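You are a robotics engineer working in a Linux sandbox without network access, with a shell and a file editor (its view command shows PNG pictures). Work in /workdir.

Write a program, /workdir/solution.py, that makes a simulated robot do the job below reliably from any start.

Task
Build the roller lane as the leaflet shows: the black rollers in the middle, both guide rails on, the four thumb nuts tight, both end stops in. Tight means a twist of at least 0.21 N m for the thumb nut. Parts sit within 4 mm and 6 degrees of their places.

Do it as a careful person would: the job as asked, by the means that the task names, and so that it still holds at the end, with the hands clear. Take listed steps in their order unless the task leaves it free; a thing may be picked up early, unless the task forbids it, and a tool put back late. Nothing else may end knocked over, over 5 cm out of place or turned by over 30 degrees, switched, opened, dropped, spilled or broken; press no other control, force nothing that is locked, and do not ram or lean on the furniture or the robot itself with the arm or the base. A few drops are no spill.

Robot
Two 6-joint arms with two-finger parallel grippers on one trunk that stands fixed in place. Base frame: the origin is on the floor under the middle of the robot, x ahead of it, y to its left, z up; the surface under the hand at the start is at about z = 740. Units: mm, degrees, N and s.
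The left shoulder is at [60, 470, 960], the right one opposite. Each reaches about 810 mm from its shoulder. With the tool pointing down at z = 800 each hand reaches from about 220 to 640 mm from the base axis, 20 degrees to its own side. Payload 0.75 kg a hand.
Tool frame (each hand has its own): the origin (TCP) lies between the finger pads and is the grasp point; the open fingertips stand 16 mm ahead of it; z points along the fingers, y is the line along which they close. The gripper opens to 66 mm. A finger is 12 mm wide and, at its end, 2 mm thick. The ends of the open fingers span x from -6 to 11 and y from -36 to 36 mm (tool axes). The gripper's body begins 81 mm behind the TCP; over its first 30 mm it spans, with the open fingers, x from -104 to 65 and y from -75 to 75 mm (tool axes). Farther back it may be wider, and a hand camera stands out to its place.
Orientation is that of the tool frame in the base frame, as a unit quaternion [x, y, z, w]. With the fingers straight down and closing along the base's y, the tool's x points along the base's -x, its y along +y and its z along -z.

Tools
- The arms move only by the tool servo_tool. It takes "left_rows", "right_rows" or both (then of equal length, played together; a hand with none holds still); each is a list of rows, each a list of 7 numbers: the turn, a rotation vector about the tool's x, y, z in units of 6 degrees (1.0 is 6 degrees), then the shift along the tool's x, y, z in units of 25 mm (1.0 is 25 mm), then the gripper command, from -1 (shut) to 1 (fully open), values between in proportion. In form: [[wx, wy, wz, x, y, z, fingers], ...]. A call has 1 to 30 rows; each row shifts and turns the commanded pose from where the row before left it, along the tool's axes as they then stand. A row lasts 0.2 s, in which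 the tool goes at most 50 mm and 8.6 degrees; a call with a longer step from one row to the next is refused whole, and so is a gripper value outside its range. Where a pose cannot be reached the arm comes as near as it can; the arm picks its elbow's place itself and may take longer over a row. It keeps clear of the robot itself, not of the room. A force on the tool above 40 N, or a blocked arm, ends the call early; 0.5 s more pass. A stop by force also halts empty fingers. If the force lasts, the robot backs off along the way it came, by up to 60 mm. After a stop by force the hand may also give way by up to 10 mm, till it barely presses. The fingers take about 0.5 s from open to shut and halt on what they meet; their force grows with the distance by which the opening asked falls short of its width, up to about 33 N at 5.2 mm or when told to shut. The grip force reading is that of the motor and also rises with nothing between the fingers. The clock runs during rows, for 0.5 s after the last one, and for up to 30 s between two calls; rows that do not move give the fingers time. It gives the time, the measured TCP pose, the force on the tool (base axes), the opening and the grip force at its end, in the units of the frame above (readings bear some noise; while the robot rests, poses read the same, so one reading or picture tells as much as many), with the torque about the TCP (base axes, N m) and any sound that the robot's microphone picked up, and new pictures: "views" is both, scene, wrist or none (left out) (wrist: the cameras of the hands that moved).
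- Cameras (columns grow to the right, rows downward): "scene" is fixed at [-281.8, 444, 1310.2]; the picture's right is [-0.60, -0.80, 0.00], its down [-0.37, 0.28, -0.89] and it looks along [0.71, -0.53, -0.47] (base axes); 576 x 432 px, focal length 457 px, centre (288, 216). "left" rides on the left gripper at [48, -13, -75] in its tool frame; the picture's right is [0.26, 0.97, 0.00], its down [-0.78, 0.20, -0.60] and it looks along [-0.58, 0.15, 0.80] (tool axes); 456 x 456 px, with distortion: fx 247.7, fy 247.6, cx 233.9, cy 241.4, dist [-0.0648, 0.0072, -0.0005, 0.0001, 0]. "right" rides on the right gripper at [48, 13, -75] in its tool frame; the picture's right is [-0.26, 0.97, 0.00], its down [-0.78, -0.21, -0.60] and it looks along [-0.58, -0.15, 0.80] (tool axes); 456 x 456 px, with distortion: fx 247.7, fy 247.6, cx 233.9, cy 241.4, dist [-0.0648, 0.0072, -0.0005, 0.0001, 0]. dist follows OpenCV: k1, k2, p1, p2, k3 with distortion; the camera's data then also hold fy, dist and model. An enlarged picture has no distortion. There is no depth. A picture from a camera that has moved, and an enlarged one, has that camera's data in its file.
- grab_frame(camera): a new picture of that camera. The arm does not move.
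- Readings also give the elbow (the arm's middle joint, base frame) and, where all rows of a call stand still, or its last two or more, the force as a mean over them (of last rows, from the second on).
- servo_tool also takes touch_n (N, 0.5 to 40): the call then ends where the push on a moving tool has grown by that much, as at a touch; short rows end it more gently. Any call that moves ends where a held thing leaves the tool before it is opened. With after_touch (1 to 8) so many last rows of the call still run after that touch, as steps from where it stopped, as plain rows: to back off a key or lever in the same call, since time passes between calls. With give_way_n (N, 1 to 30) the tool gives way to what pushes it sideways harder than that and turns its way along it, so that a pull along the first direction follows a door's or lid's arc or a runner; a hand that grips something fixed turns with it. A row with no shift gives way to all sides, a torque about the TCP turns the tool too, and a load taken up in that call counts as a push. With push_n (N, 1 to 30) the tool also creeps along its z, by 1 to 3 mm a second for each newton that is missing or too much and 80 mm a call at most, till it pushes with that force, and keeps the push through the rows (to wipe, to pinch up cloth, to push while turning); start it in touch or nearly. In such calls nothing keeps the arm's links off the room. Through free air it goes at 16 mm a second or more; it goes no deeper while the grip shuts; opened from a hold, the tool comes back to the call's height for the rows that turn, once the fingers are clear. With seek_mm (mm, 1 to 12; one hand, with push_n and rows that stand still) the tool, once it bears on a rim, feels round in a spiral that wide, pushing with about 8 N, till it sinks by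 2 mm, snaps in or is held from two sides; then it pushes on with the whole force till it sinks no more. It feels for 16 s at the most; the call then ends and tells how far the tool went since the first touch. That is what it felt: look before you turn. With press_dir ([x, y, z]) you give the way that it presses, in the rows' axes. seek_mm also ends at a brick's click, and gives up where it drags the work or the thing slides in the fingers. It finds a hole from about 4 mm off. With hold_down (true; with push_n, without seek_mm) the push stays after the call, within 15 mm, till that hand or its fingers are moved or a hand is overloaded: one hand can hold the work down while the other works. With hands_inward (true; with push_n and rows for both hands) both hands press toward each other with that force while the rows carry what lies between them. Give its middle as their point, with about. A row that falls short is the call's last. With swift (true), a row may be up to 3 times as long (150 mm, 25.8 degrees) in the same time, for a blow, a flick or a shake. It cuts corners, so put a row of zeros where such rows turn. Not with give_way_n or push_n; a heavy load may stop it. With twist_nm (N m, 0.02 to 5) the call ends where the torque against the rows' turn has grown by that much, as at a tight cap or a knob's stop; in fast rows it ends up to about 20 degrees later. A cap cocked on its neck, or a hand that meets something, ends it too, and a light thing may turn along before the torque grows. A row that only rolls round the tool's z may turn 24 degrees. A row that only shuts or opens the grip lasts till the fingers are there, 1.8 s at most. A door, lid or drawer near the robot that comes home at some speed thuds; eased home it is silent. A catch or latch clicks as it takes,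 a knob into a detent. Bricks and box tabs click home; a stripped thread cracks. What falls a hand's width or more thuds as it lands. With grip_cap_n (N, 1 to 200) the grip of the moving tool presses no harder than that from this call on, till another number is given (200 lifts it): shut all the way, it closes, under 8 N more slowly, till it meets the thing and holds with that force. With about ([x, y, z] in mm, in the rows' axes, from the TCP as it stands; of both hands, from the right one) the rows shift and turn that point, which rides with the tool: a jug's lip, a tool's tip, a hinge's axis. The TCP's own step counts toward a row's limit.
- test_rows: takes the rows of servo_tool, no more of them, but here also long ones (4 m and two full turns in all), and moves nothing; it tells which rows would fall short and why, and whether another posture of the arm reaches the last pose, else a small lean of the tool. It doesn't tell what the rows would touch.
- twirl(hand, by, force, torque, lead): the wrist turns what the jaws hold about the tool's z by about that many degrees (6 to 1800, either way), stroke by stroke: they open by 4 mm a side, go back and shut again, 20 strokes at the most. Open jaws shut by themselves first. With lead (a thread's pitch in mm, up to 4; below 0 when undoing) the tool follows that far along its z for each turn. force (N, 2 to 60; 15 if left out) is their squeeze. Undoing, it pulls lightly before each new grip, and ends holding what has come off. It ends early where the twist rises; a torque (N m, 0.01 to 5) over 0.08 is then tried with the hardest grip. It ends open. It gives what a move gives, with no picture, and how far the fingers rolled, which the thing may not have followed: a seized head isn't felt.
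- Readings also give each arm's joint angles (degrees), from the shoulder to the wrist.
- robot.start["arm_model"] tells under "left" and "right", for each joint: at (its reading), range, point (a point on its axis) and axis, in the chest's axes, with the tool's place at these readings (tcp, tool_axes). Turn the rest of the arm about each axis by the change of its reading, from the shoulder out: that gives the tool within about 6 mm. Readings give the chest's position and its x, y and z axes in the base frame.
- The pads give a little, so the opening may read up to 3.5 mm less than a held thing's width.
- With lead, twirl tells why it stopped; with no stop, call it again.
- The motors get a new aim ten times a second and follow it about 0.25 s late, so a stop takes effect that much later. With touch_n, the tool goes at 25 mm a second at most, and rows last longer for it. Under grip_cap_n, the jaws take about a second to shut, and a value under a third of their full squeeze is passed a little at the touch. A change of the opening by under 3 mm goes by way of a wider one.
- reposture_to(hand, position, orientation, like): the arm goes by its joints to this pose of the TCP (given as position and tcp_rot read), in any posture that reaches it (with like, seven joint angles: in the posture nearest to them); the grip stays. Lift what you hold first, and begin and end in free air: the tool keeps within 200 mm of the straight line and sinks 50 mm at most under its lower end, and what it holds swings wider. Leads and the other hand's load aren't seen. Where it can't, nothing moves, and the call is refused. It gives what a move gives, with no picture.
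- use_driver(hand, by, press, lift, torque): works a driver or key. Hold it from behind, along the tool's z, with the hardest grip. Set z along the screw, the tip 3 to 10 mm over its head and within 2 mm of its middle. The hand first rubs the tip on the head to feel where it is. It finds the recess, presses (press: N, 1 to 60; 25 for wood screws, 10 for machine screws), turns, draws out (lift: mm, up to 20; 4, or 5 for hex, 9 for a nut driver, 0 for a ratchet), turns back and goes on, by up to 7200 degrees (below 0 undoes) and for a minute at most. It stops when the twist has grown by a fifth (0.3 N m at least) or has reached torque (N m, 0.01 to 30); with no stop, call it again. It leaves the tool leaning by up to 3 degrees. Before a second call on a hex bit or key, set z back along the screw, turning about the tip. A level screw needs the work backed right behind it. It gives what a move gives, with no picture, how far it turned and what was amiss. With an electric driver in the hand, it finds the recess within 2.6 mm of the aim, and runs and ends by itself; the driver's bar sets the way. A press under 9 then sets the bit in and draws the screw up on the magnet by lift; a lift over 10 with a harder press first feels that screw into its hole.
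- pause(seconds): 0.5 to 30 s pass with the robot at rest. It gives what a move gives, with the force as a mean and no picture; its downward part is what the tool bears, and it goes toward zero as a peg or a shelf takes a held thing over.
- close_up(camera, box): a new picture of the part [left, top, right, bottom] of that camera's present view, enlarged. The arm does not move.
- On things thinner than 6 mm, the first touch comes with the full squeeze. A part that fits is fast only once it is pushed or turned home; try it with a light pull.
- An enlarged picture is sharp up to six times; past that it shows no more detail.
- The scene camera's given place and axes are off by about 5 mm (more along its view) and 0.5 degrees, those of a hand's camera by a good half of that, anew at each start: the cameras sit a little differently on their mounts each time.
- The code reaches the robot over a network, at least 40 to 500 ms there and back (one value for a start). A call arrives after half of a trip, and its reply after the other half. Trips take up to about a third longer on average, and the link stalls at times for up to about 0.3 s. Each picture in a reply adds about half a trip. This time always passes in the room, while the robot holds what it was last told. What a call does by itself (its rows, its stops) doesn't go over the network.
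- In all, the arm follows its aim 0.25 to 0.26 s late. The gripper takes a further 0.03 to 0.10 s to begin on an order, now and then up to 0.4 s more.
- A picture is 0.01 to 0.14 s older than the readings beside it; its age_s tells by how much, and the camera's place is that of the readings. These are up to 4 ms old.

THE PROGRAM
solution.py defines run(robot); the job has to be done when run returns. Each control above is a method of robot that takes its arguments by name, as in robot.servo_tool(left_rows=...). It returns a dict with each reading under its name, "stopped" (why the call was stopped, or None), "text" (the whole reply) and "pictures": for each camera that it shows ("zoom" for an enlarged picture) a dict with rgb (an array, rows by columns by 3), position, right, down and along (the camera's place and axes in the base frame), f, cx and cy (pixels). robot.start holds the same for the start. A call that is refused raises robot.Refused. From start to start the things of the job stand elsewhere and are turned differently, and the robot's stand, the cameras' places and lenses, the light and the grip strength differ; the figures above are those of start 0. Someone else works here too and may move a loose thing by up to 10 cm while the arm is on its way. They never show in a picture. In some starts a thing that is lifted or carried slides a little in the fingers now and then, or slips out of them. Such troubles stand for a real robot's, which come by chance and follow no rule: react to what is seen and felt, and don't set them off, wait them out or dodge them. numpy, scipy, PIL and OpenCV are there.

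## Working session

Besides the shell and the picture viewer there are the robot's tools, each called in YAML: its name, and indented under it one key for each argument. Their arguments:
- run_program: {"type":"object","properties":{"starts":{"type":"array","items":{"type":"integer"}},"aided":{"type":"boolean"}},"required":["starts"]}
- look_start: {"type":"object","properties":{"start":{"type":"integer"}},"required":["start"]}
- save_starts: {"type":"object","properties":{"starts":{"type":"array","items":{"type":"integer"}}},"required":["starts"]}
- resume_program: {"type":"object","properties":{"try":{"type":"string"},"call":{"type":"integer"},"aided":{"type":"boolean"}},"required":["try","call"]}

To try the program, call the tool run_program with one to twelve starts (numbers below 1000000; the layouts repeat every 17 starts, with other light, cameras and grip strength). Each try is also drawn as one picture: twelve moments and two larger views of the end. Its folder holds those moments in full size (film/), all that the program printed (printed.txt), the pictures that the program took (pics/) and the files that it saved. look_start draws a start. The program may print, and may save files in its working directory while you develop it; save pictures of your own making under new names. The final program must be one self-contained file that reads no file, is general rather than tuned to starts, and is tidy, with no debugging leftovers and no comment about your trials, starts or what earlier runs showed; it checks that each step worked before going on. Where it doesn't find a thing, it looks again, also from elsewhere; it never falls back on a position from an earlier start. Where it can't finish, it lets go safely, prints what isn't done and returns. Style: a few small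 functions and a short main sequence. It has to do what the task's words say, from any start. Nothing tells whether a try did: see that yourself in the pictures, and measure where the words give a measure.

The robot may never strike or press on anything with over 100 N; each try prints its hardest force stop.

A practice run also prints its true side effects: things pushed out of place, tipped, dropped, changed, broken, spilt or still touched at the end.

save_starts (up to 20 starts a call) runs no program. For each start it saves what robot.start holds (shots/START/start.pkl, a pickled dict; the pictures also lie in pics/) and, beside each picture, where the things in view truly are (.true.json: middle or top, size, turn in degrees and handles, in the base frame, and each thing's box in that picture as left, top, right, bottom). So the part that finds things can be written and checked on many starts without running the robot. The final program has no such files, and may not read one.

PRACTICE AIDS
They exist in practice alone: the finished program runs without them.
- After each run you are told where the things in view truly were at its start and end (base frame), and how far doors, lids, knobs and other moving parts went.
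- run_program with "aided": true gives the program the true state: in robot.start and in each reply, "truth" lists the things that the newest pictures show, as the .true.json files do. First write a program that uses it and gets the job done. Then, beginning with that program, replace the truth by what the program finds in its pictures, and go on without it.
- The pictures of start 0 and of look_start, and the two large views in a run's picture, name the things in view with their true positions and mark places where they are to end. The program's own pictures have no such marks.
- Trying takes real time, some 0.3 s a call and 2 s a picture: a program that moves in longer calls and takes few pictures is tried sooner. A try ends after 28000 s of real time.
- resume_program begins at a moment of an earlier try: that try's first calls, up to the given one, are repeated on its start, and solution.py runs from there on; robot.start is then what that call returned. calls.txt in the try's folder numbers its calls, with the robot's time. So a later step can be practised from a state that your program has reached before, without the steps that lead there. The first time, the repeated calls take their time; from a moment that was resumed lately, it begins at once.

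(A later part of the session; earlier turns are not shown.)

```bash
cd /workdir && cat src/d_arm.py src/e_cell.py src/f_move.py
```

```text
# ---------------------------------------------------------------- the arms

OPEN, PAD, ROW_UNITS = 66.0, np.array([2.5, 0, 10]), np.repeat([25, 6], 3)


def as_rows(command, poses, width):
    """The rows that lead the commanded pose through some poses, and where they leave it."""
    rows = []
    for goal in poses:
        step = (to_twist(inv(command) @ goal) / ROW_UNITS).round(3)
        command = command @ from_twist(step * ROW_UNITS)
        rows.append(np.r_[step[3:], step[:3], np.clip(width / 33 - 1, -1, 1)].tolist())
    return rows, command


def camera_pose(data):
    u, _, v = np.linalg.svd(np.c_[data["right"], data["down"], data["along"]])
    return pose(data["position"], u @ v)


class Slack:
    """Learns from pictures how far a tool truly lies from where its motors read it."""

    # Joint zeros, sag, gear errors, the place of the frame, that of the fingers, and what drifts as the arm moves.
    SIGMA = np.r_[[1.0, 1.5, 2, 3, 3, 3], [.3] * 4, [.15] * 12, [15, 15, 4, .3, .3, 1.2], [.4, .3, .5, .15, .15, .15],
                  [.05, .05, .06, .12, .12, .12], [.25] * 3]
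    DRIFT = slice(34, 43)

    def __init__(self, shoulder):
        self.shoulder, self.at = shoulder, None
        self.mean, self.cov = np.zeros(len(self.SIGMA)), np.diag(self.SIGMA ** 2)

    def features(self, read):
        q = joints(self.shoulder, read)
        per_joint, p, back = jacobian(self.shoulder, q), read[:3, 3], read[:3, :3].T
        _, axes, points = links(self.shoulder, q)
        sag = (axes * cross(p - 110 * read[:3, 2] - points, -Z)).sum(1)[1:5] / [300, 200, 100, 100]
        base = np.block([[back, back @ np.radians(cross(np.eye(3), p - [500, 0, TABLE_Z])).T], [0 * back, back]])
        q = np.radians(q)
        return np.hstack([per_joint, per_joint[:, 1:5] * sag, per_joint * np.sin(q), per_joint * np.cos(q),
                          base, np.eye(6), per_joint, np.eye(6)[:, :3]])

    def moved(self, read):
        """Lets the local part of what was learnt fade with the way gone."""
        if self.at is not None:
            far, turned = gap(self.at, read)
            keep = np.ones(len(self.mean))
            keep[self.DRIFT] = np.exp(-far / 200 - turned / 50)
            self.mean = self.mean * keep
            self.cov = self.cov * np.outer(keep, keep) + np.diag((1 - keep ** 2) * self.SIGMA ** 2)
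        self.at = read

    def true(self, read):
        return read @ from_twist(self.features(read) @ self.mean)

    def read(self, true, rounds=3):
        read = true
        for _ in range(rounds):
            read = true @ inv(from_twist(self.features(read) @ self.mean))
        return read

    def doubt(self, read):
        f = self.features(read)
        return f @ self.cov @ f.T + spread(.15, .05)

    def learn(self, read, seen, seen_cov):
        f, doubt = self.features(read), self.doubt(read)
        gain = self.cov @ f.T @ np.linalg.inv(doubt)
        self.mean = self.mean + gain @ (to_twist(inv(read) @ seen) - f @ self.mean)
        self.cov = self.cov - gain @ (doubt - seen_cov) @ gain.T


class Arm:
    """One arm with its gripper and camera. Poses are true ones unless they are called read or command."""

    def __init__(self, cell, name):
        self.cell, self.name, self.side = cell, name, 1 if name == "left" else -1
        start = cell.robot.start
        self.shoulder = np.add(start["chest position"], start["arm_model"][name]["point"][1])
        self.slack = Slack(self.shoulder)
        self.tool, self.limbs = Body(PALM), Body()
        self.fingers = [Body(solids, parent=self.tool) for solids in FINGERS]
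        self.bodies = self.fingers + [self.tool, self.limbs]
        self.width, self.held, self.played = OPEN, None, 0
        self.note(start)
        self.command = self.read
        self.relax()
        self.camera = Body(local=inv(self.read) @ camera_pose(start["pictures"][name]), parent=self.tool,
                           cov=spread(2.5, 2, 3, .35, .35, .35))

    def note(self, reply):
        """Takes in the readings of a reply."""
        get = lambda key: reply[f"{self.name}_{key}"]
        self.read = pose(get("position"), Rotation.from_quat(get("tcp_rot")).as_matrix())
        self.posture, self.q = list(get("joint angles")), joints(self.shoulder, self.read)
        self.opening, self.torque = get("opening"), get("ft_torque")
        self.cell.squeeze = max(self.cell.squeeze, get("finger_force"))
        self.force, self.torque, self.grip_force = np.array(get("wrist_force")), np.array(self.torque), get("finger_force")  #dbg
        self.slack.moved(self.read)
        self.tool.local, self.tool.cov = self.slack.true(self.read), self.slack.doubt(self.read)
        for side, finger in zip((-1, 1), self.fingers):
            finger.local = pose([0, side * self.opening / 2, 0])
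        self.limbs.solids = [Solid(*ends, "hand", sharp=False) for ends in limb_ends(self.shoulder, self.q)]

    @property
    def pose(self):
        return self.tool.local

    @property
    def other(self):
        return self.cell.right if self.side > 0 else self.cell.left

    @property
    def mass(self):
        return MASSES[self.held.kind] if self.held else 0.0

    def relax(self):
        """Aims at where the arm is, so that it pushes on nothing."""
        self.target, self.aim, self.way, self.trim = self.q, self.q, np.zeros(6), np.zeros(6)

    def anchor(self):
        """Sets the robot's commanded pose anew, at where the arm is."""
        self.relax()
        command = links(self.shoulder, self.q + lead(self.shoulder, self.q, 0, self.mass))[0]
        with suppress(Trouble):
            self.cell.call("reposture_to", hand=self.name, position=command[:3, 3].tolist(), like=self.posture,
                           orientation=Rotation.from_matrix(command[:3, :3]).as_quat().tolist())
            self.command, self.played = command, 0

    def angles(self, goal):
        return joints(self.shoulder, self.slack.read(goal))

    def rows(self, q, width):
        """The rows toward these joint angles, each joint led by as much as its friction holds it back."""
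        ahead = q + self.trim
        turning = np.abs(ahead - self.aim) > [.03, .2, .06, .06, .06, .06]
        self.way = np.where(turning, np.sign(ahead - self.aim), self.way)
        led = (ahead + lead(self.shoulder, q, self.way, self.mass)).clip(JOINT_LOW, JOINT_HIGH)
        start, command = self.command, links(self.shoulder, led)[0]
        far, turned = gap(start, command)
        n = int(max(far / 45, turned / 8.3)) + 1
        rows, self.command = as_rows(start, [blend(start, command, (k + 1) / n) for k in range(n)], width)
        self.aim, self.target, self.width, self.played = np.where(turning, ahead, self.aim), q, width, self.played + n
        return rows

    def can_follow(self, path):
        """Whether the robot finds a path within its reach and clear of itself."""
        poses = [links(self.shoulder, q)[0] for q in path[::-(len(path) // 30 + 1)][::-1]]
        rows = as_rows(self.command, poses, self.width)[0]
        return "fall short" not in self.cell.call("test_rows", **{f"{self.name}_rows": rows})["text"]

    def play(self, path, widths=None, **options):
        """Runs through joint angles. Tells whether it was stopped."""
        widths = np.broadcast_to(self.width if widths is None else widths, len(path))
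        rows = [row for q, width in zip(path, widths) for row in self.rows(q, float(width))]
        for k in range(0, len(rows), 30):
            reply = self.cell.call("servo_tool", **{f"{self.name}_rows": rows[k:k + 30]}, **options)
            if reply["stopped"] or "out of reach" in reply["text"]:
                for arm in self.cell.arms:
                    arm.command = arm.read
                    arm.anchor()
                return True
        return False

    def set_fingers(self, width, **options):
        return self.play([self.target] * 2, width, **options)

    @property
    def goal(self):
        """The pose that the arm was last sent to."""
        return self.slack.true(links(self.shoulder, self.target)[0])

    def line(self, goal, step=8.0):
        """Joint angles along a straight line to a pose."""
        start, end = links(self.shoulder, self.target)[0], self.slack.read(goal)
        far, turned = gap(start, end)
        n = int(max(far / step, 3 * turned / step)) + 1
        return [joints(self.shoulder, blend(start, end, (k + 1) / n)) for k in range(n)]

    def room(self, read, mass, bearable):
        """How far a pose and a load leave the arm from each of its limits; from 1 on it is at ease."""
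        q, far = joints(self.shoulder, read), np.linalg.norm(read[:3, 3] - HAND * read[:3, 2] - self.shoulder)
        return np.array([(602 - far) / 25, (far - 200) / 60, (69.6 - q[1]) / 5, (110 - abs(q[3])) / 60, (q[4] - 12) / 20,
                         (121 - q[4]) / 15, (168 - abs(q[5])) / 30, (125 - abs(q[0])) / 20,
                         (bearable - sum(burden(self.shoulder, q, mass))) / 2.2])

    def strain(self, goal, mass=0.0, bearable=HOLDS):
        """How near to its limits a pose and a load take the arm: 0 is easy, infinite is out of reach."""
        if np.linalg.norm(goal[:3, 3] - HAND * goal[:3, 2] - self.shoulder) > 635:
            return np.inf
        room = self.room(self.slack.read(goal, 1), mass, bearable)
        return np.inf if room.min() < 0 else ((1 - room).clip(0) ** 2).sum()

    def hull(self, goal, width=None, load=None):
        """The arm with the tool at a pose and a load in the fingers."""
        half = (self.width if width is None else width) / 2
        corners = [ends.reshape(-1, 3) for ends in limb_ends(self.shoulder, joints(self.shoulder, goal))]
        corners += corners_of((PALM, goal), *((solids, goal @ pose([0, s * half, 0])) for s, solids in zip((-1, 1), FINGERS)))
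        return Hull(corners + (corners_of((load.solids, goal @ load.local)) if load else []))

    def clearance(self, goal, obstacles, width=None, load=None):
        """How far the arm, with the tool at a pose, is from touching anything."""
        distances = self.hull(goal, width, load).distances(obstacles, goal[:3, :3])
        return min(distances[:len(PALM) + 2].min() - 4, distances.min())

    def miss(self, goal, points):
        """How far some points that ride on the tool are from where the goal puts them."""
        return apply(goal, points) - apply(self.pose, points)

    def steps(self, points, shifts, tilt=(0, 0, 0), shoulder_cost=5.0):
        """Joint steps that shift points on the tool, with as little tilt and work for the sticky shoulder as may be."""
        j = jacobian(self.shoulder, self.q)
        rates = [self.pose[:3, :3] @ (j[:3] + np.radians(cross(j[3:].T, p)).T) for p in points]
        weight = np.tile([1, 1, .6], len(points)) / np.sqrt(len(points))
        a = np.vstack([np.vstack(rates) * weight[:, None], j[3:], np.diag([.7, shoulder_cost, .7, .5, .5, .3])])
        return np.linalg.lstsq(a, np.r_[np.ravel(shifts) * weight, tilt, np.zeros(6)], rcond=None)[0]

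    def correct(self, goal, points, gain=.7, play=0.0, **more):
        """Trims the command by a share of what these points miss their places by, beyond some play."""
        miss = self.miss(goal, points)
        miss *= (1 - play / np.linalg.norm(miss, axis=1, keepdims=True).clip(1e-6)).clip(0)
        self.trim = self.trim + gain * self.steps(points, miss, to_twist(inv(self.pose) @ goal)[3:], **more)

    def settle(self, goal, within=1.0, points=(PAD,), tries=8):
        """Corrects the command till these points on the tool rest where the goal puts them."""
        for _ in range(tries):
            if np.linalg.norm(self.miss(goal, points) * [1, 1, .6], axis=1).max() < within:
                return True
            self.correct(goal, points, shoulder_cost=2.5)
            if self.play([self.angles(goal)]):
                break
        return False


# ---------------------------------------------------------------- the work place

class Cell:
    """The robot, and what it knows of the things on the table."""

    def __init__(self, robot):
        self.robot = robot
        self.frame = Body(frame_solids(), pose([520, 0, TABLE_Z]))
        self.stands = Body(stand_solids(), parent=self.frame)
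        self.bounds = Body(bound_solids(), parent=self.frame)
        self.beyond = Body(beyond_solids(), parent=self.frame)
        self.trunk = Body(trunk_solids(), pose(robot.start["chest position"]))
        self.parts, self.built, self.tight, self.losses = [], {}, set(), []
        self.setbacks, self.dice, self.squeeze = 0, np.random.default_rng(0), 20.0
        self.arms = self.left, self.right = Arm(self, "left"), Arm(self, "right")
        self.scene_camera = Body(local=camera_pose(robot.start["pictures"]["scene"]), cov=spread(20, 1))

    def call(self, tool, **arguments):
        try:
            reply = getattr(self.robot, tool)(**arguments)
        except self.robot.Refused as refusal:
            raise Trouble(f"{tool} was refused: {refusal}")
        if "left_position" in reply:
            for arm in self.arms:
                arm.note(reply)
        return reply

    @property
    def progress(self):
        return len(self.built) + len(self.tight)

    def whim(self):
        """A random cost, which makes the choices differ after repeated setbacks."""
        return self.dice.uniform(0, .5 * np.clip(self.setbacks - 1, 0, 3))

    def add(self, kind, where, parent=None):
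        self.parts.append(Body(SHAPES[kind], kind=kind))
        self.parts[-1].put(where, parent, spread(3, 3, 2, 2, 2, 2))
        return self.parts[-1]

    def forget(self, part):
        self.parts.remove(part)
        self.losses.append(apply(inv(self.frame.pose), part.position)[:2])
        self.built = {seat: p for seat, p in self.built.items() if p is not part}

    def on(self, parent):
        """The parts that ride on the frame or on a tool or, for None, lie loose."""
        return [p for p in self.parts if p.parent is parent]

    def missing(self):
        return [kind for kind, count in COUNTS.items() if sum(p.kind == kind for p in self.parts) < count]

    def bodies(self):
        return [self.frame, self.stands, self.beyond] + self.parts + self.left.bodies + self.right.bodies

    def obstacles(self, arm, skip=(), with_other=True):
        """What an arm must keep clear of."""
        things = [self.frame, self.stands, self.bounds, self.trunk] + self.parts + arm.other.bodies * with_other
        return Hull(corners_of(*((b.solids, b.pose) for b in things if b not in skip and not b.rides_on(arm.tool))))

    def picture(self, arm=None, around=None):
        """A picture from a hand's camera or the scene camera, enlarged around some points if they are given."""
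        name, camera = (arm.name, arm.camera) if arm else ("scene", self.scene_camera)
        if around is not None:
            whole = Picture(self.robot.start["pictures"][name], camera)
            pixels = whole.project(around)[0]
            zoom = np.clip((whole.size / (np.ptp(pixels, axis=0) + 24)).min(), 1, 6)
            half = whole.size / zoom / 2
            middle = np.clip((pixels.min(0) + pixels.max(0)) / 2, half, whole.size - half)
            if zoom > 1.15:
                corners = np.r_[middle - half, middle + half].round().astype(int).tolist()
                return Picture(self.call("close_up", camera=name, box=corners)["pictures"]["zoom"], camera)
        return Picture(self.call("grab_frame", camera=name)["pictures"][name], camera)

    def measure(self, pictures, parts=(), learn=True):
        """Fits these parts, and the hands and cameras that matter, to the pictures. Returns the matched edges."""
        arms = [a for a in self.arms if any(b.rides_on(a.tool) for b in [*(p.camera for p in pictures), *parts])]
        carriers = [a.tool for a in arms] + [self.scene_camera] * any(p.camera is self.scene_camera for p in pictures)
        believed = [b.local for b in carriers]
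        wanted = [self.frame, self.stands, *parts, *self.on(self.frame), *(f for a in arms for f in a.fingers if a.held)]
        edges, covs = fit(pictures, self.bodies(), wanted, [*carriers, *parts])
        shifts = [(part, lengthwise(edges, part)) for part in parts if part.kind != "nut"]
        if any(shift for _, shift in shifts):
            trace("   lengthwise", [(p.kind, s) for p, s in shifts])  #dbg
            for part, shift in shifts:
                part.local = part.local @ pose(shift * X)
            edges, covs = fit(pictures, self.bodies(), wanted, [*carriers, *parts], priors=believed + [p.local for p in parts])
        if learn and agreement(edges)[0] > .5:
            for arm, cov in zip(arms, covs):
                arm.slack.learn(arm.read, arm.pose, cov)
                arm.tool.cov = arm.slack.doubt(arm.read)
        else:
            for body, local in zip(carriers, believed):
                body.local = local
        return edges


# ---------------------------------------------------------------- finding a way

def grip(point, lean):
    """Tool pose on a part: the pads at this point of it, closing along its y, the fingers leaning toward its x."""
    rotation = turn(Y, -lean) @ np.diag([-1.0, 1, -1])
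    return pose(point - rotation @ PAD, rotation)


def way_out(tool):
    """The direction in which the fingers slide off a thing: as steeply as can be or, in free air, straight back."""
    return unit(Z - tool[:3, 1] * tool[2, 1]) if tool[2, 3] < TABLE_Z + 185 else -tool[:3, 2]


def raised(arm, tool, by):
    """A pose higher up, drawn toward the shoulder as far as the reach demands."""
    inward = unit((arm.shoulder - tool[:3, 3]) * [1, 1, 0])
    poses = (shifted(tool, by * Z + back * inward) for back in (0, 10, 25, 50, -25, -60))
    return next((p for p in poses if arm.strain(p) < np.inf), None)


def routes(arm, goal):
    """Ways to a pose as corners in the joints: straight, over what is in the way, and drawn back toward the shoulder."""
    here, end = arm.goal, arm.angles(goal)
    for up, down in ((0, 0), (0, 40), (40, 0), (40, 40), (0, 90), (90, 0), (90, 40), (40, 90), (90, 90), (150, 150)):
        lifted = [raised(arm, tool, by) for tool, by in ((here, up), (goal, down)) if by]
        if all(tool is not None for tool in lifted):
            yield [arm.target] + [arm.angles(tool) for tool in lifted] + [end]
    dice = np.random.default_rng(0)
    for _ in range(60):
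        vias = [q + dice.normal([0, -18, 12, 0, 10, 0], [12, 14, 14, 10, 15, 15]) for q in (arm.target, end)]
        if all(arm.strain(arm.slack.true(links(arm.shoulder, q)[0])) < np.inf for q in vias):
            yield [arm.target, *vias, end]


def travel(arm, goal):
    """Takes an arm to a pose through free air."""
    if arm.played > 200:
        arm.anchor()
    obstacles, margin = arm.cell.obstacles(arm), 28 if arm.held and arm.held.kind == "rail" else 18
    room = lambda tool: arm.clearance(tool, obstacles, load=arm.held)
    ends = [(tool[:3, 3], room(tool)) for tool in (arm.goal, goal)]
    best = (-margin / 2, None)
    for corners in routes(arm, goal):
        path, worst = [q for a, b in zip(corners, corners[1:]) for q in sweep(arm.shoulder, a, b)], 0.0
        for tool in (arm.slack.true(links(arm.shoulder, q)[0]) for q in path):
            needed = min([margin] + [least - 3 + .15 * np.linalg.norm(tool[:3, 3] - p) for p, least in ends])
            worst = min(worst, room(tool) - needed)
            if worst < best[0]:
                break
        if worst > best[0] and arm.can_follow(path):
            best = (worst, path)
        if best[0] == 0:
            break
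    if best[1] is None:
        raise Trouble(f"no free way for the {arm.name} arm")
    arm.trim = np.zeros(6)
    if arm.play(best[1]):
        raise Trouble(f"the {arm.name} arm was stopped on its way")
    trace("travel", arm.name, len(best[1]), best[0], arm.q - arm.target)  #dbg


def park(arm):
    """Takes an arm to its own side, out of the other one's way."""
    goal = pose(arm.shoulder + [290, -arm.side * 40, 20], turn(Z, -arm.side * 8) @ np.diag([-1.0, 1, -1]))
    if max(gap(arm.goal, goal)) > 15:
        travel(arm, goal)


def look_at(arm, points, near=220.0, slope=40.0):
    """Takes a hand to where its camera has a free view of these points, at best from so near and so steeply."""
    cell, middle, options = arm.cell, np.mean(points, axis=0), []
    for azimuth in range(0, 360, 20):
        for steep in (22, 35, 50, 65, 80):
            rotation = turn(Z, azimuth) @ turn(Y, steep - 70) @ np.diag([-1.0, 1, -1])
            sight = rotation @ turn(Y, -20) @ Z
            for far in near * np.array([.8, 1, 1.3, 1.7, 2.2]):
                tool = pose(middle - far * sight - rotation @ arm.camera.local[:3, 3], rotation)
                options.append((abs(np.log(far / near)) * 1.5 + abs(steep - slope) / 60 + cell.whim(), tool))
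    options.sort(key=lambda o: o[0])
    obstacles = cell.obstacles(arm)
    sight = [b for b in cell.bodies() if not b.rides_on(arm.tool) and b is not arm.limbs]
    best = (np.inf, None)
    for cost, tool in options:
        if cost > best[0]:
            break
        q = joints(arm.shoulder, tool)
        cost += arm.strain(tool) + (np.maximum([abs(q[0]) - 60, q[2] - 125, abs(q[5]) - 110], 0) / [20, 20, 80]) @ [1, 1, 1]
        if cost < best[0]:
            eye = (tool @ arm.camera.local)[:3, 3]
            hidden = cast(sight, eye, unit(points - eye))[0] < np.linalg.norm(points - eye, axis=1) - 3
            cost += 4 * hidden.mean()
            if cost < best[0] and arm.clearance(tool, obstacles, load=arm.held) > 35:
                best = (cost, tool)
    if best[1] is None:
        raise Trouble(f"the {arm.name} camera finds no place to look from")
    travel(arm, best[1])
```

```bash
cd /workdir && cat src/g_find.py src/h_hand.py
```

```text
# ---------------------------------------------------------------- finding things

PROBES = {kind: probes(solids) for kind, solids in SHAPES.items()}
# Places on the table (lane axes) for the left and the right camera to look at, round by round.
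LOOKS = [((-110, 190), (-130, -300)), ((-130, 40), (-110, -190)), ((0, 60), (-140, -430)),
         ((-230, 120), (-20, -80)), ((-200, 330), (-250, -230)), ((20, 260), (0, -430)), ((-60, 520), (-80, -560))]


def station_probe():
    """Points on the frame, on the stops in their holder and on the table beside the frame."""
    sets = [probes(frame_solids(), 1.5)] + [(apply(t, PROBES["stop"][0]), PROBES["stop"][1]) for t in HOLDER]
    bare = [(x, y, 0) for x in (-45, 0, 45) for y in (-100, -50, 0, 50, 100)]
    bare += [(x, y, 0) for x in (-90, -45, 0, 45, 90) for y in (-222, 222)]
    sets += [(bare, np.zeros(len(bare), int))] * 2
    return tuple(np.concatenate(column) for column in zip(*sets))


def find_frame(cell, pictures, reach, step):
    """Where some pictures show the frame, within reach of where it is believed to be."""
    for picture in pictures:
        picture.expect(cell.left.bodies + cell.right.bodies)
    steps = np.arange(-reach, reach + 1, step)
    poses = [shifted(cell.frame.pose, [x, y, 0]) for x in steps for y in steps]
    return hunt(by_colour(pictures, *station_probe()), poses, [4, 4, 0, 0, 0, 0])


def align(cell, picture, carrier):
    """Sets a camera, or the hand that carries it, right by the frame in its picture. Tells whether that worked."""
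    believed, apparent = carrier.local, find_frame(cell, [picture], 66, 6)
    best = (.55, believed)
    for yaw in (0, -5, 5):
        for x, y in ((0, 0), (0, 20), (0, -20), (15, 0), (-15, 0)):
            if best[0] < .72:
                carrier.local = cell.frame.pose @ inv(apparent @ pose([x, y, 0], turn(Z, yaw))) @ believed
                wanted = [cell.frame, cell.stands, *cell.on(cell.frame)]
                share, count = agreement(fit([picture], cell.bodies(), wanted, [carrier], 8, 24, [believed])[0])
                best = max(best, (share * (count > 100), carrier.local), key=lambda b: b[0])
    carrier.local = best[1]
    trace("align", best[0], gap(believed, best[1]))  #dbg
    return best[1] is not believed


def align_hand(arm, picture):
    """Finds by the fingers how a hand's camera sits, and by the frame where the hand truly is."""
    cell = arm.cell
    fit([picture], cell.bodies(), arm.fingers, [arm.camera])
    return align(cell, picture, arm.tool) and bool(cell.measure([picture]))


def find_station(cell):
    """Finds the frame with its stands, and sets the cameras and both hands right by it."""
    cameras = {"scene": cell.scene_camera, "left": cell.left.camera, "right": cell.right.camera}
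    pictures = [Picture(cell.robot.start["pictures"][name], camera) for name, camera in cameras.items()]
    cell.frame.local = find_frame(cell, pictures, 240, 12)
    for kind, places in (("stop", HOLDER), ("steel", RACK)):
        for place in places:
            cell.add(kind, cell.frame.pose @ place, cell.frame)
    aligned = [align_hand(arm, picture) for arm, picture in zip(cell.arms, pictures[1:])]
    for arm in cell.arms:
        arm.anchor()
        park(arm)
    if align(cell, cell.picture(), cell.scene_camera):
        cell.scene_camera.cov = spread(1, .1)
    for arm, done in zip(cell.arms, aligned):
        for near, slope in ((330, 65), (400, 50), (280, 80), (350, 35)):
            look_at(arm, apply(cell.frame.pose, [[0, arm.side * 110, BAR_TOP]]), near, slope)
            arm.set_fingers(28)
            done = align_hand(arm, cell.picture(arm))
            arm.width = OPEN
            park(arm)
            if done:
                break
        else:
            raise Trouble(f"the {arm.name} camera does not find the frame")


def sort_rollers(cell):
    """Tells the black rollers in the rack from the steel ones."""
    rollers = [p for p in cell.parts if p.kind == "steel"]
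    look_at(cell.left, np.array([p.position for p in rollers]) + ROLLER_RADIUS * Z, 300, 65)
    picture = cell.picture(cell.left)
    picture.expect(cell.left.bodies + cell.right.bodies)
    dark = by_colour([picture], *probes(SHAPES["black"][:1], 12))(np.array([p.pose for p in rollers]))
    trace("dark", dark)  #dbg
    for k in np.argsort(-dark)[:COUNTS["black"]]:
        rollers[k].kind, rollers[k].solids = "black", SHAPES["black"]
    show(cell.measure([picture]), "rack")  #dbg


def shown(edges, part, least=.55):
    share, count = agreement(edges, part)
    return share > least and share * count >= 8


def confirm(cell, pictures, parts, glimpsed=()):
    """Corrects the places of some parts and forgets those that the pictures deny. Returns the matched edges."""
    for part in [*parts, *glimpsed]:
        part.cov = spread(2.5, 2.5, 1, 1, 1, 1.5)
    edges = cell.measure(pictures, [*parts, *glimpsed])
    for part in [*parts, *glimpsed]:
        share, count = agreement(edges, part)
        if count >= 12 and share < (.15 if part in glimpsed else .4):
            trace("denied", part.kind, part.position, share, count)  #dbg
            cell.forget(part)
    return edges


def stray_spots(cell, pictures, paint, heights):
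    """Places (lane axes) at some heights where the pictures show a paint that nothing known accounts for."""
    spots = [np.zeros((0, 3))]
    for picture in pictures:
        rows, columns = np.nonzero(picture.vote[paint] > .6)
        if len(rows):
            eye, rays = picture.camera.position, picture.rays(np.c_[columns, rows])
            for far in (TABLE_Z + np.c_[heights] - eye[2]) / np.minimum(rays[:, 2], -1e-3):
                spots.append((eye + rays * far[:, None])[far < picture.distance[rows, columns] + 5])
    spots = np.unique(np.round(apply(inv(cell.frame.pose), np.vstack(spots)) / 6), axis=0) * 6
    return spots[(spots[:, :2] > [TABLE_EDGE - 10, -660]).all(1) & (spots[:, :2] < [160, 660]).all(1)]


def guesses(cell, pictures, kind):
    """The likeliest poses of a missing part: in a seat, and on the table in each way that it can lie."""
    points, paints = PROBES[kind]
    places = [seat.local for seat in SEATS if seat.kind == kind and seat not in cell.built]
    places += [place @ pose(x * X) for place in HOLDER for x in range(-50, 51, 5)] * (kind == "stop")
    places = [cell.frame.pose @ shifted(place, up * Z) for place in places for up in (0, 4, 8)[:1 + 2 * (kind == "nut")]]
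    if places:
        yield 0, places[by_colour(pictures, points, paints)(np.array(places)).argmax()]
    spots = stray_spots(cell, pictures, paints[0], [14])[:, :2]
    spots = spots[::len(spots) // 250 + 1]
    floors = TRAY_Z * (np.abs(spots - TRAY) < TRAY_HALF).all(1)
    turns = np.array([pose(rotation=turn(Z, a)) for a in range(0, 360, 60 if kind == "nut" else 8)])
    for rank, rest in enumerate(RESTS[kind] if len(spots) else []):
        poses = np.concatenate([cell.frame.pose @ pose(at) @ turns for at in np.c_[spots, floors]])
        yield 2 * (rank > 0 and not cell.setbacks), hunt(by_colour(pictures, apply(rest, points), paints), poses, [4, 4, 0, 0, 0, 4]) @ rest


def wild_guesses(cell, pictures, kind, count=20000):
    """Likely poses of a part that has fallen, and may lie anyhow on anything."""
    (points, paints), dice, roll = PROBES[kind], cell.dice, 180 * (KINDS[kind] is not ROLLER)
    spots = apply(cell.frame.pose, stray_spots(cell, pictures, paints[0], np.arange(6, 120, 6)))
    spots = spots[np.argsort(-sum(p.support(spots, paints[0]) for p in pictures))[:len(spots) // 5]]
    coarse = fine = colour = by_colour(pictures, points, paints)
    if kind in CONTOURS:
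        coarse, fine = (lambda poses, contour=by_contour(pictures, kind, paints[0], blur):
                        contour(poses) + (.1 if kind == "steel" else .3) * colour(poses) for blur in (8, 4))
    for _ in range(8 if len(spots) else 0):
        angles = np.c_[dice.uniform(-roll, roll, count), dice.laplace(0, 12, count), dice.uniform(-180, 180, count)]
        poses = np.tile(SAME, (count, 1, 1))
        poses[:, :3, :3] = Rotation.from_euler("xyz", angles, degrees=True).as_matrix()
        on_part = dice.choice(points, count) * dice.uniform([0, 1, 1], 1, (count, 3))
        poses[:, :3, 3] = dice.choice(spots, count) - (poses[:, :3, :3] @ on_part[..., None])[..., 0]
        yield 2, hunt(fine, [hunt(coarse, poses, [12, 5, 5, roll / 9, 5, 5])], [5, 2, 2, roll / 18, 2, 2])


def painted(pictures, part):
    """How well the pictures show the paints that a part turns toward them, from -1 to 1."""
    points = apply(part.pose, probes(part.solids, 20)[0])
    votes = np.concatenate([p.support(points, cast([part], p.camera.position, unit(points - p.camera.position))[1]) for p in pictures])
    return votes.sum() / max(np.count_nonzero(votes), 1)


def discover(cell, pictures, kind):
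    """Looks for a missing part where such parts lie and, after a setback, anywhere. Returns it if it is found."""
    for picture in pictures:
        picture.expect(cell.bodies() + [cell.bounds])
    best = (0, None)
    for source in (guesses, wild_guesses)[:1 + bool(cell.setbacks)]:
        for rank, guess in source(cell, pictures, kind) if best[0] < 1.75 else ():
            if kind == "steel" or by_colour(pictures, *PROBES[kind])(guess[None])[0] > .2:
                part = cell.add(kind, guess)
                edges = cell.measure(pictures, [part], learn=False)
                share, count = agreement(edges, part)
                trace("   candidate", kind, rank, part.position, share, count, painted(pictures, part))  #dbg
                if shown(edges, part) and (not cell.setbacks or count > (8 if kind == "nut" else 50)):
                    best = max(best, (share + painted(pictures, part) - .1 * rank, part), key=lambda b: b[0])
                cell.parts.remove(part)
    cell.parts += [best[1]] if best[1] else []
    return best[1]


def surroundings(part):
    """Points round a part that an enlarged picture of it should take in."""
    points = apply(part.pose, KINDS[part.kind].points)
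    return np.vstack([points + [x, y, z] for x in (-24, 24) for y in (-24, 24) for z in (-28, 38)])


def gather(cell, eyes, pictures, kind):
    """Finds the missing parts of a kind. After a setback, enlarged pictures tell which way up a nut lies."""
    while kind in cell.missing():
        part = discover(cell, pictures, kind)
        if part and kind == "nut" and cell.setbacks:
            cell.parts.remove(part)
            closer = [cell.picture(eye, surroundings(part)) for eye in eyes]
            snap(cell, closer, None, "closer", kind=kind)  #dbg
            part = discover(cell, closer, kind)
        if not part:
            return


def survey(cell):
    """Looks over the table, first where a part was lost and then from more and more places, till every part is known."""
    arms = [arm for arm in cell.arms if not arm.held]
    eyes = arms + [None] * bool(cell.setbacks)
    for spots in [(spot, spot) for spot in cell.losses[-1:]] + LOOKS:
        for arm in arms:
            arm.width = OPEN
            with suppress(Trouble):
                look_at(arm, apply(cell.frame.pose, [[*spots[arm.side < 0], 20]]), 320, 65)
        pictures = [cell.picture(eye) for eye in eyes]
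        confirm(cell, pictures, cell.on(None))
        for kind in cell.missing():
            gather(cell, eyes, pictures, kind)
        show(confirm(cell, pictures, cell.on(None)), "survey")  #dbg
        report(cell)  #dbg
        if not cell.missing():
            return
    raise Trouble(f"no more of these can be found: {', '.join(cell.missing())}")


def close_looks(arm, part, helped=True):
    """Pictures of a part from the hand at it, and enlarged ones from the other hand and the scene camera."""
    return [arm.cell.picture(arm)] + [arm.cell.picture(eye, surroundings(part)) for eye in [None] + [arm.other] * helped]


def locate(cell, pictures, part, doubt):
    """Fits a part to the pictures, hunting for it farther off if need be. Tells whether they show it."""
    believed, part.cov = part.pose, spread(*doubt)
    edges = cell.measure(pictures, [part])
    show(edges, part.kind)  #dbg
    trace("locate", part.kind, to_twist(inv(believed) @ part.pose), [agreement([e], part) for e in edges])  #dbg
    if shown(edges, part, .7):
        return True
    pictures = [e.picture for e in edges if e is edges[0] or agreement([e])[0] > .25]
    edges = cell.measure(pictures, [part], learn=False)
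    results = [(agreement(edges, part)[0] * shown(edges, part), part.pose)]
    for picture in pictures:
        picture.expect([b for b in cell.bodies() if b is not part])
    judge = by_outline(edges, part) if part.kind == "steel" else by_colour(pictures, *PROBES[part.kind])
    for scale in (1, 2, 4):
        part.put(hunt(judge, [believed], scale * np.array(doubt)), part.parent, part.cov)
        edges = cell.measure(pictures, [part], learn=False)
        trace("  hunted", to_twist(inv(believed) @ part.pose), [agreement([e], part) for e in edges])  #dbg
        results.append((agreement(edges, part)[0] * shown(edges, part), part.pose))
    share, where = max(results, key=lambda r: r[0])
    part.put(where if share else believed, part.parent, part.cov)
    return share > 0


# ---------------------------------------------------------------- grips and seats

def spun(axis, angles, cost=0.0, about=(0, 0, 0)):
    """Turns of a part about an axis through a point, each with what it costs."""
    return [(cost * abs(a), pose(about) @ pose(rotation=turn(axis, a)) @ pose(np.negative(about))) for a in angles]


def combined(first, second):
    return [(a + b, s @ t) for a, s in first for b, t in second]


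def grips_along(places, height, leans, far, steep):
    grips = [((x / far) ** 2 + (lean / steep) ** 2, grip([x, 0, height], lean)) for x in places for lean in leans]
    return sorted(grips, key=lambda g: g[0])


class Kind:
    """How one kind of part is handled: its widths along y and z, its grips, the turns that leave it the same, the points
    that must fit, the shifts and turns that its seat leaves free, and the odd grips for one that has fallen over."""

    def __init__(self, widths, grips, turns, points, play, rocking=((0.0, pose()),), odd_grips=()):
        self.widths, self.grips, self.turns, self.play = widths, grips, turns, np.array(play)
        self.points, self.picks, self.odd_grips = np.array(points, float), combined(turns, rocking), list(odd_grips)

    def jaws(self, hold=SAME):
        """The part's width between the fingers in a grip, and how far they open to go round it."""
        width = self.widths[int(abs(hold[2, 1]) > .7)]
        return width, np.clip(width + 13, 22, OPEN) if width < 40 else OPEN


# The load (kg) times its lever (mm) that the pads keep from turning, for each newton of squeeze.
LEVERAGE = .5
FLIPS = spun(Z, (0, 180))
ROLLER = Kind((2 * ROLLER_RADIUS,) * 2, grips_along((0, -15, -30), 0, (-15, 0, 12, 24, 36, 45), 25, 40),
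              combined(FLIPS, spun(X, range(-48, 49, 8), 1 / 60)), [(-BAR_X, 0, 0), (BAR_X, 0, 0)], (1, 0, 0, 0, 0, 0))
RAIL = Kind((5, RAIL_FOOT), grips_along((0, -30, 30, -55, -65, -75, -83, -90, -99), 26, (-25, -12, 0, 15, 30, 40, 48), 60, 60),
            FLIPS, [(-STUD_Y, 0, 0), (STUD_Y, 0, 0)], (1, 1, 0, 0, 0, 1), spun(X, (0, 7, -7, 14, -14), .12, (0, 0, 26)),
            combined([(0, pose(2 * Z, turn(X, 90)))], grips_along((0, -30, 30, -60), 11, (-25, 0, 20, 40), 60, 60)))
RIM_GRIPS = [(0, grip([x, 0, z], lean + more)) for x, z, lean in ((-72, 54, 90), (72, 54, -90), (-50, 16, 180), (50, 16, 180))
             for more in (0, 22, -22, 45, -45)]
EAR_GRIPS = [(up / 2 + abs(lean) / 20, pose(54 * Z, turn(X, 90)) @ grip([x, 0, up], lean))
             for x in (-81.5, 81.5) for up, lean in ((3, 0), (4, 20), (4, -20), (6.2, 0), (7, 10), (7, -10))]
STOP = Kind((4, STOP_TOP - 25.5), grips_along((0, -30, 30, -60), 66, (-15, 0, 15, 30, 45), 70, 60), FLIPS,
            [(-80, 0, 25), (80, 0, 25)], (1, 1, 0, 1, 0, 0), spun(X, (0, 3, -3, 6, -6), .3, (0, 0, 66)), RIM_GRIPS + EAR_GRIPS)
NUT = Kind((2 * NUT_RADIUS,) * 2, [((lean / 60) ** 2, grip([0, 0, 12 + lean / 14], lean)) for lean in (0, 15, 25, 35, 42, 48, 54)],
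           spun(Z, range(0, 360, 15)), [(0, 0, 0)], (0, 0, 1, 0, 0, 0),
           odd_grips=[((12 - z) / 10, grip([0, 0, z], lean)) for lean in range(60, 301, 15) for z in (12, 9)])
KINDS = {"steel": ROLLER, "black": ROLLER, "rail": RAIL, "stop": STOP, "nut": NUT}


class Seat:
    """A place for a part, in lane axes. The part comes to it from hover, meets its rim and is in at depth, all above it."""

    def __init__(self, name, kind, local, rim=0.0, hover=22.0, depth=1.0, turns=None, grips=None, giver=None):
        self.name, self.kind, self.local, self.rim, self.hover, self.depth = name, kind, local, rim, hover, depth
        self.turns, self.grips, self.giver = turns or KINDS[kind].turns, grips or KINDS[kind].grips, giver


def rail_turns():
    """A rail also goes over its studs while it is rolled onto one edge of its foot."""
    rolled = spun(X, [0] + [s * a for a in (5, 9, 12, 14, 16, 18, 20, 22, 24, 26, 28) for s in (1, -1)], 1 / 7, (0, 0, RAIL_FOOT / 2))
    return combined(FLIPS, [(cost ** 2, shifted(t, 12 * abs(t[2, 1]) * Z)) for cost, t in rolled])


ROLLER_SEATS = [Seat(f"{kind} roller {k + 1}", kind, pose([0, NOTCHES[k], AXLE_Z]), 10, 42)
                for k, kind in enumerate(("steel", "black", "black", "steel"))]
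RAIL_SEATS = [Seat(f"{row} guide rail", "rail", pose([x, 0, BAR_TOP], ALONG), 21, 40, turns=rail_turns())
              for row, x in (("far", BAR_X), ("near", -BAR_X))]
NUT_SEATS = [Seat(f"{row} {side} thumb nut", "nut", pose([x, y, BAR_TOP + RAIL_FOOT]), 16.5, 32, 9.5)
             for side, y in (("right", -STUD_Y), ("left", STUD_Y)) for row, x in (("far", BAR_X), ("near", -BAR_X))]
STOP_SEATS = [Seat(f"{side} end stop", "stop", pose([0, y, STOP_Z]), 48, 62) for side, y in (("left", SLOT_Y), ("right", -SLOT_Y))]
SEATS = ROLLER_SEATS + RAIL_SEATS + NUT_SEATS + STOP_SEATS


def spare_seats(cell, part):
    """Free places in which a part can be left for a while."""
    kind, frame = part.kind, cell.frame.pose
    if kind in ("nut", "rail"):
        spots = [(x, y) for x in (-210, -165, -80, 0, 60) for y in range(-468, 469, 52) if x < -150 or abs(y) > 200]
        others = Hull(corners_of(*((b.solids, b.pose) for b in [cell.frame, cell.stands] + cell.parts if b is not part)))
        places = [pose([x, y, 0], ALONG) for x, y in spots]
        rooms = [Hull(corners_of((SHAPES[kind], frame @ place))).distances(others, frame[:3, :3]).min() for place in places]
        return [Seat("table", kind, place, turns=[(cost + max(45 - room, 0) / 20, t) for cost, t in KINDS[kind].turns])
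                for place, room in zip(places, rooms) if room > 18]
    if kind == "stop":
        seats = [Seat("holder", kind, place, 16, 32) for place in HOLDER]
    else:
        seats = [Seat("notch", kind, seat.local, seat.rim, seat.hover) for seat in ROLLER_SEATS]
        seats += [Seat("rack", kind, place, 6, 35) for place in RACK]
    return [s for s in seats if all(gap(frame @ s.local, p.pose)[0] > 30 for p in cell.parts if not p.parent or p.parent is cell.frame)]


def meetings(cell, part):
    """Where a hand can hold out a roller or an end stop by one end, for the other hand to take."""
    if part.kind in ("nut", "rail"):
        return []
    height, grips = (66, (-30, -60)) if part.kind == "stop" else (0, (-15, -30))
    middle = apply(inv(cell.frame.pose), cell.left.shoulder / 2 + cell.right.shoulder / 2)
    seats = []
    for x in middle[0] + np.array([265, 320, 375]):
        turns = [(cost + max(TABLE_EDGE + 90 - x, 0) / 60, t) for cost, t in spun(X, (0, 15, -15), .02, height * Z)]
        seats += [Seat("hand", part.kind, pose([x, middle[1], 165 - height], turn(Z, -90 * arm.side)), hover=0, turns=turns,
                       grips=grips_along(grips, height, (36, 45), 50, 100), giver=arm) for arm in cell.arms if not arm.other.held]
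    return seats if all(gap(cell.frame.pose @ s.local, part.pose)[0] > 35 for s in seats) else []


# ---------------------------------------------------------------- choosing a move

class Move:
    """An arm takes a part with a grip and sets it in a seat; first and last are the part's turns at both ends."""

    def __init__(self, cost=np.inf, arm=None, part=None, seat=None, hold=None, first=None, last=None):
        self.cost, self.arm, self.part, self.seat, self.hold, self.first, self.last = cost, arm, part, seat, hold, first, last

    def __lt__(self, other):
        return self.cost < other.cost


def easiest(arm, hold, where, turns, rise, obstacles, width, limit, *load):
    """Among the turns of a part at a place, the one in which the arm holds it best, and its cost."""
    options = []
    for cost, t in turns:
        tool = where @ t @ hold
        if cost < limit:
            cost += arm.strain(tool, *load)
        if cost < limit:
            options.append((cost + arm.strain(shifted(tool, rise * Z), *load) / 2, len(options), t, tool))
    for cost, _, t, tool in sorted(o for o in options if o[0] < limit):
        room = min(arm.clearance(shifted(tool, up * way_out(tool)), obstacles, width) for up in (0, 15))
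        if room > 1.5:
            return cost + max(5 - room, 0) / 4, t
    return np.inf, None


def firm(cell, part, grips):
    """Those grips in which a part does not swing down."""
    return [(cost, hold) for cost, hold in grips if abs(apply(hold, PAD)[0]) * MASSES[part.kind] < LEVERAGE * cell.squeeze]


def choose(arm, part, seat, source=None, limit=np.inf):
    """The cheapest way for an arm to bring a part, from where it is or from a source, into a seat."""
    cell, kind, mass, best = arm.cell, KINDS[part.kind], MASSES[part.kind], Move(limit)
    held = arm.held is part and source is None
    at_seat = cell.obstacles(arm, [part], with_other=False)
    at_source = cell.obstacles(arm, [part], with_other=arm.other.held is part and source is None)
    for cost, hold in [(0.0, inv(part.local))] if held else firm(cell, part, seat.grips):
        cost += cell.whim()
        more, last = easiest(arm, hold, cell.frame.pose @ seat.local, seat.turns, seat.hover, at_seat,
                             kind.jaws(hold)[0] + 10, best.cost - cost, mass)
        cost, first = cost + more, None
        if not held and cost < best.cost:
            more, first = easiest(arm, hold, part.pose if source is None else source, kind.picks, 35, at_source,
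                                  kind.jaws(hold)[1], best.cost - cost, mass, LIFTS)
            cost += more
        best = min(best, Move(cost, arm, part, seat, hold, first, last))
    return best if best.arm else Move()


def cheapest(cell, parts, seat, limit=np.inf):
    best = Move(limit)
    for part in parts:
        for arm in cell.arms:
            if arm.held in (None, part) and seat.giver in (None, arm):
                best = min(best, choose(arm, part, seat, limit=best.cost))
    return best if best.arm else Move()


def any_grips(cell, part):
    """The moves, as yet without a seat, by which a hand gets hold of a part at all."""
    kind = KINDS[part.kind]
    for arm in cell.arms:
        if arm.held is part:
            yield Move(0, arm, part, hold=inv(part.local))
        elif not arm.held:
            obstacles = cell.obstacles(arm, [part], with_other=arm.other.held is part)
            for cost, hold in firm(cell, part, kind.grips + kind.odd_grips):
                more, first = easiest(arm, hold, part.pose, kind.picks, 35, obstacles, kind.jaws(hold)[1], 6, MASSES[part.kind], LIFTS)
                if first is not None:
                    yield Move(cost + more, arm, part, hold=hold, first=first)


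def room_between(arm, kind, where, hold, other_hold):
    """How near a hand comes to the other one, which holds a part, while it closes on that part or leaves it."""
    tool, (shut, wide), other = where @ hold, kind.jaws(hold), arm.other.hull(where @ other_hold, kind.jaws(other_hold)[0])
    return min(arm.clearance(shifted(tool, back * way_out(tool)), other, width) for back, width in ((0, shut), (0, wide), (15, wide), (35, wide)))


def regrip(cell, part):
    """A move that takes a part with any grip, and holds it out for the other hand to take with a usual one."""
    kind, mass, dice, picks, options = KINDS[part.kind], MASSES[part.kind], cell.dice, list(any_grips(cell, part)), []
    seconds, middle = combined(kind.turns, firm(cell, part, kind.grips)[:12]), (cell.left.shoulder + cell.right.shoulder) / 2
    for rotation in Rotation.random(30000 if picks else 0, 0).as_matrix():
        pick, (cost, second) = picks[dice.integers(len(picks))], seconds[dice.integers(len(seconds))]
        at = [middle[0] + dice.uniform(270, 400), middle[1] + dice.uniform(-70, 70), TABLE_Z + 240]
        where = pose(at - rotation @ (pick.hold + second)[:3, 3] / 2, rotation)
        tools = where @ pick.hold, where @ second
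        if max(tool[2, 2] for tool in tools) < 0 and all(tool[2, 3] > TABLE_Z + 195 for tool in tools):
            cost += pick.cost + pick.arm.strain(tools[0], mass) + max(TABLE_EDGE + 90 - apply(inv(cell.frame.pose), at)[0], 0) / 60
            if cost < np.inf:
                cost += sum(pick.arm.other.strain(shifted(tools[1], back * way_out(tools[1])), mass, LIFTS) for back in (0, 50))
                options.append((cost, len(options), pick, where, second))
    for cost, _, pick, where, second in sorted(o for o in options if o[0] < np.inf):
        if room_between(pick.arm, kind, where, pick.hold, second) > 3 and room_between(pick.arm.other, kind, where, second, pick.hold) > 3:
            seat = Seat("hand", part.kind, inv(cell.frame.pose) @ where, hover=0)
            return Move(cost, pick.arm, part, seat, pick.hold, pick.first, SAME)
    return Move()


def plan(cell, seat, first=()):
    """The next move toward filling a seat: into it, or to a place where the part can be taken anew."""
    parts = [p for p in cell.parts if p.kind == seat.kind and p not in cell.built.values()]
    parts = [p for p in parts if p in (cell.left.held, cell.right.held)] or first or parts
    if not parts:
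        raise Trouble(f"no part is known for the {seat.name}")
    best = cheapest(cell, parts, seat)
    for detour, stages in ((1.5, meetings), (2.5, spare_seats)):
        onward = [(choose(arm, parts[0], seat, cell.frame.pose @ stage.local, best.cost - detour), stage)
                  for stage in stages(cell, parts[0]) for arm in cell.arms if arm is not stage.giver and best.cost > detour]
        for later, stage in sorted((o for o in onward if o[0].arm), key=lambda o: o[0].cost):
            move = cheapest(cell, parts, stage, best.cost - detour - later.cost)
            move.cost += detour + later.cost
            best = min(best, move)
    best = best if best.arm else min(regrip(cell, part) for part in parts)
    if best.arm is None:
        raise Trouble(f"no hand can bring a part to the place of the {seat.name}")
    return best
```

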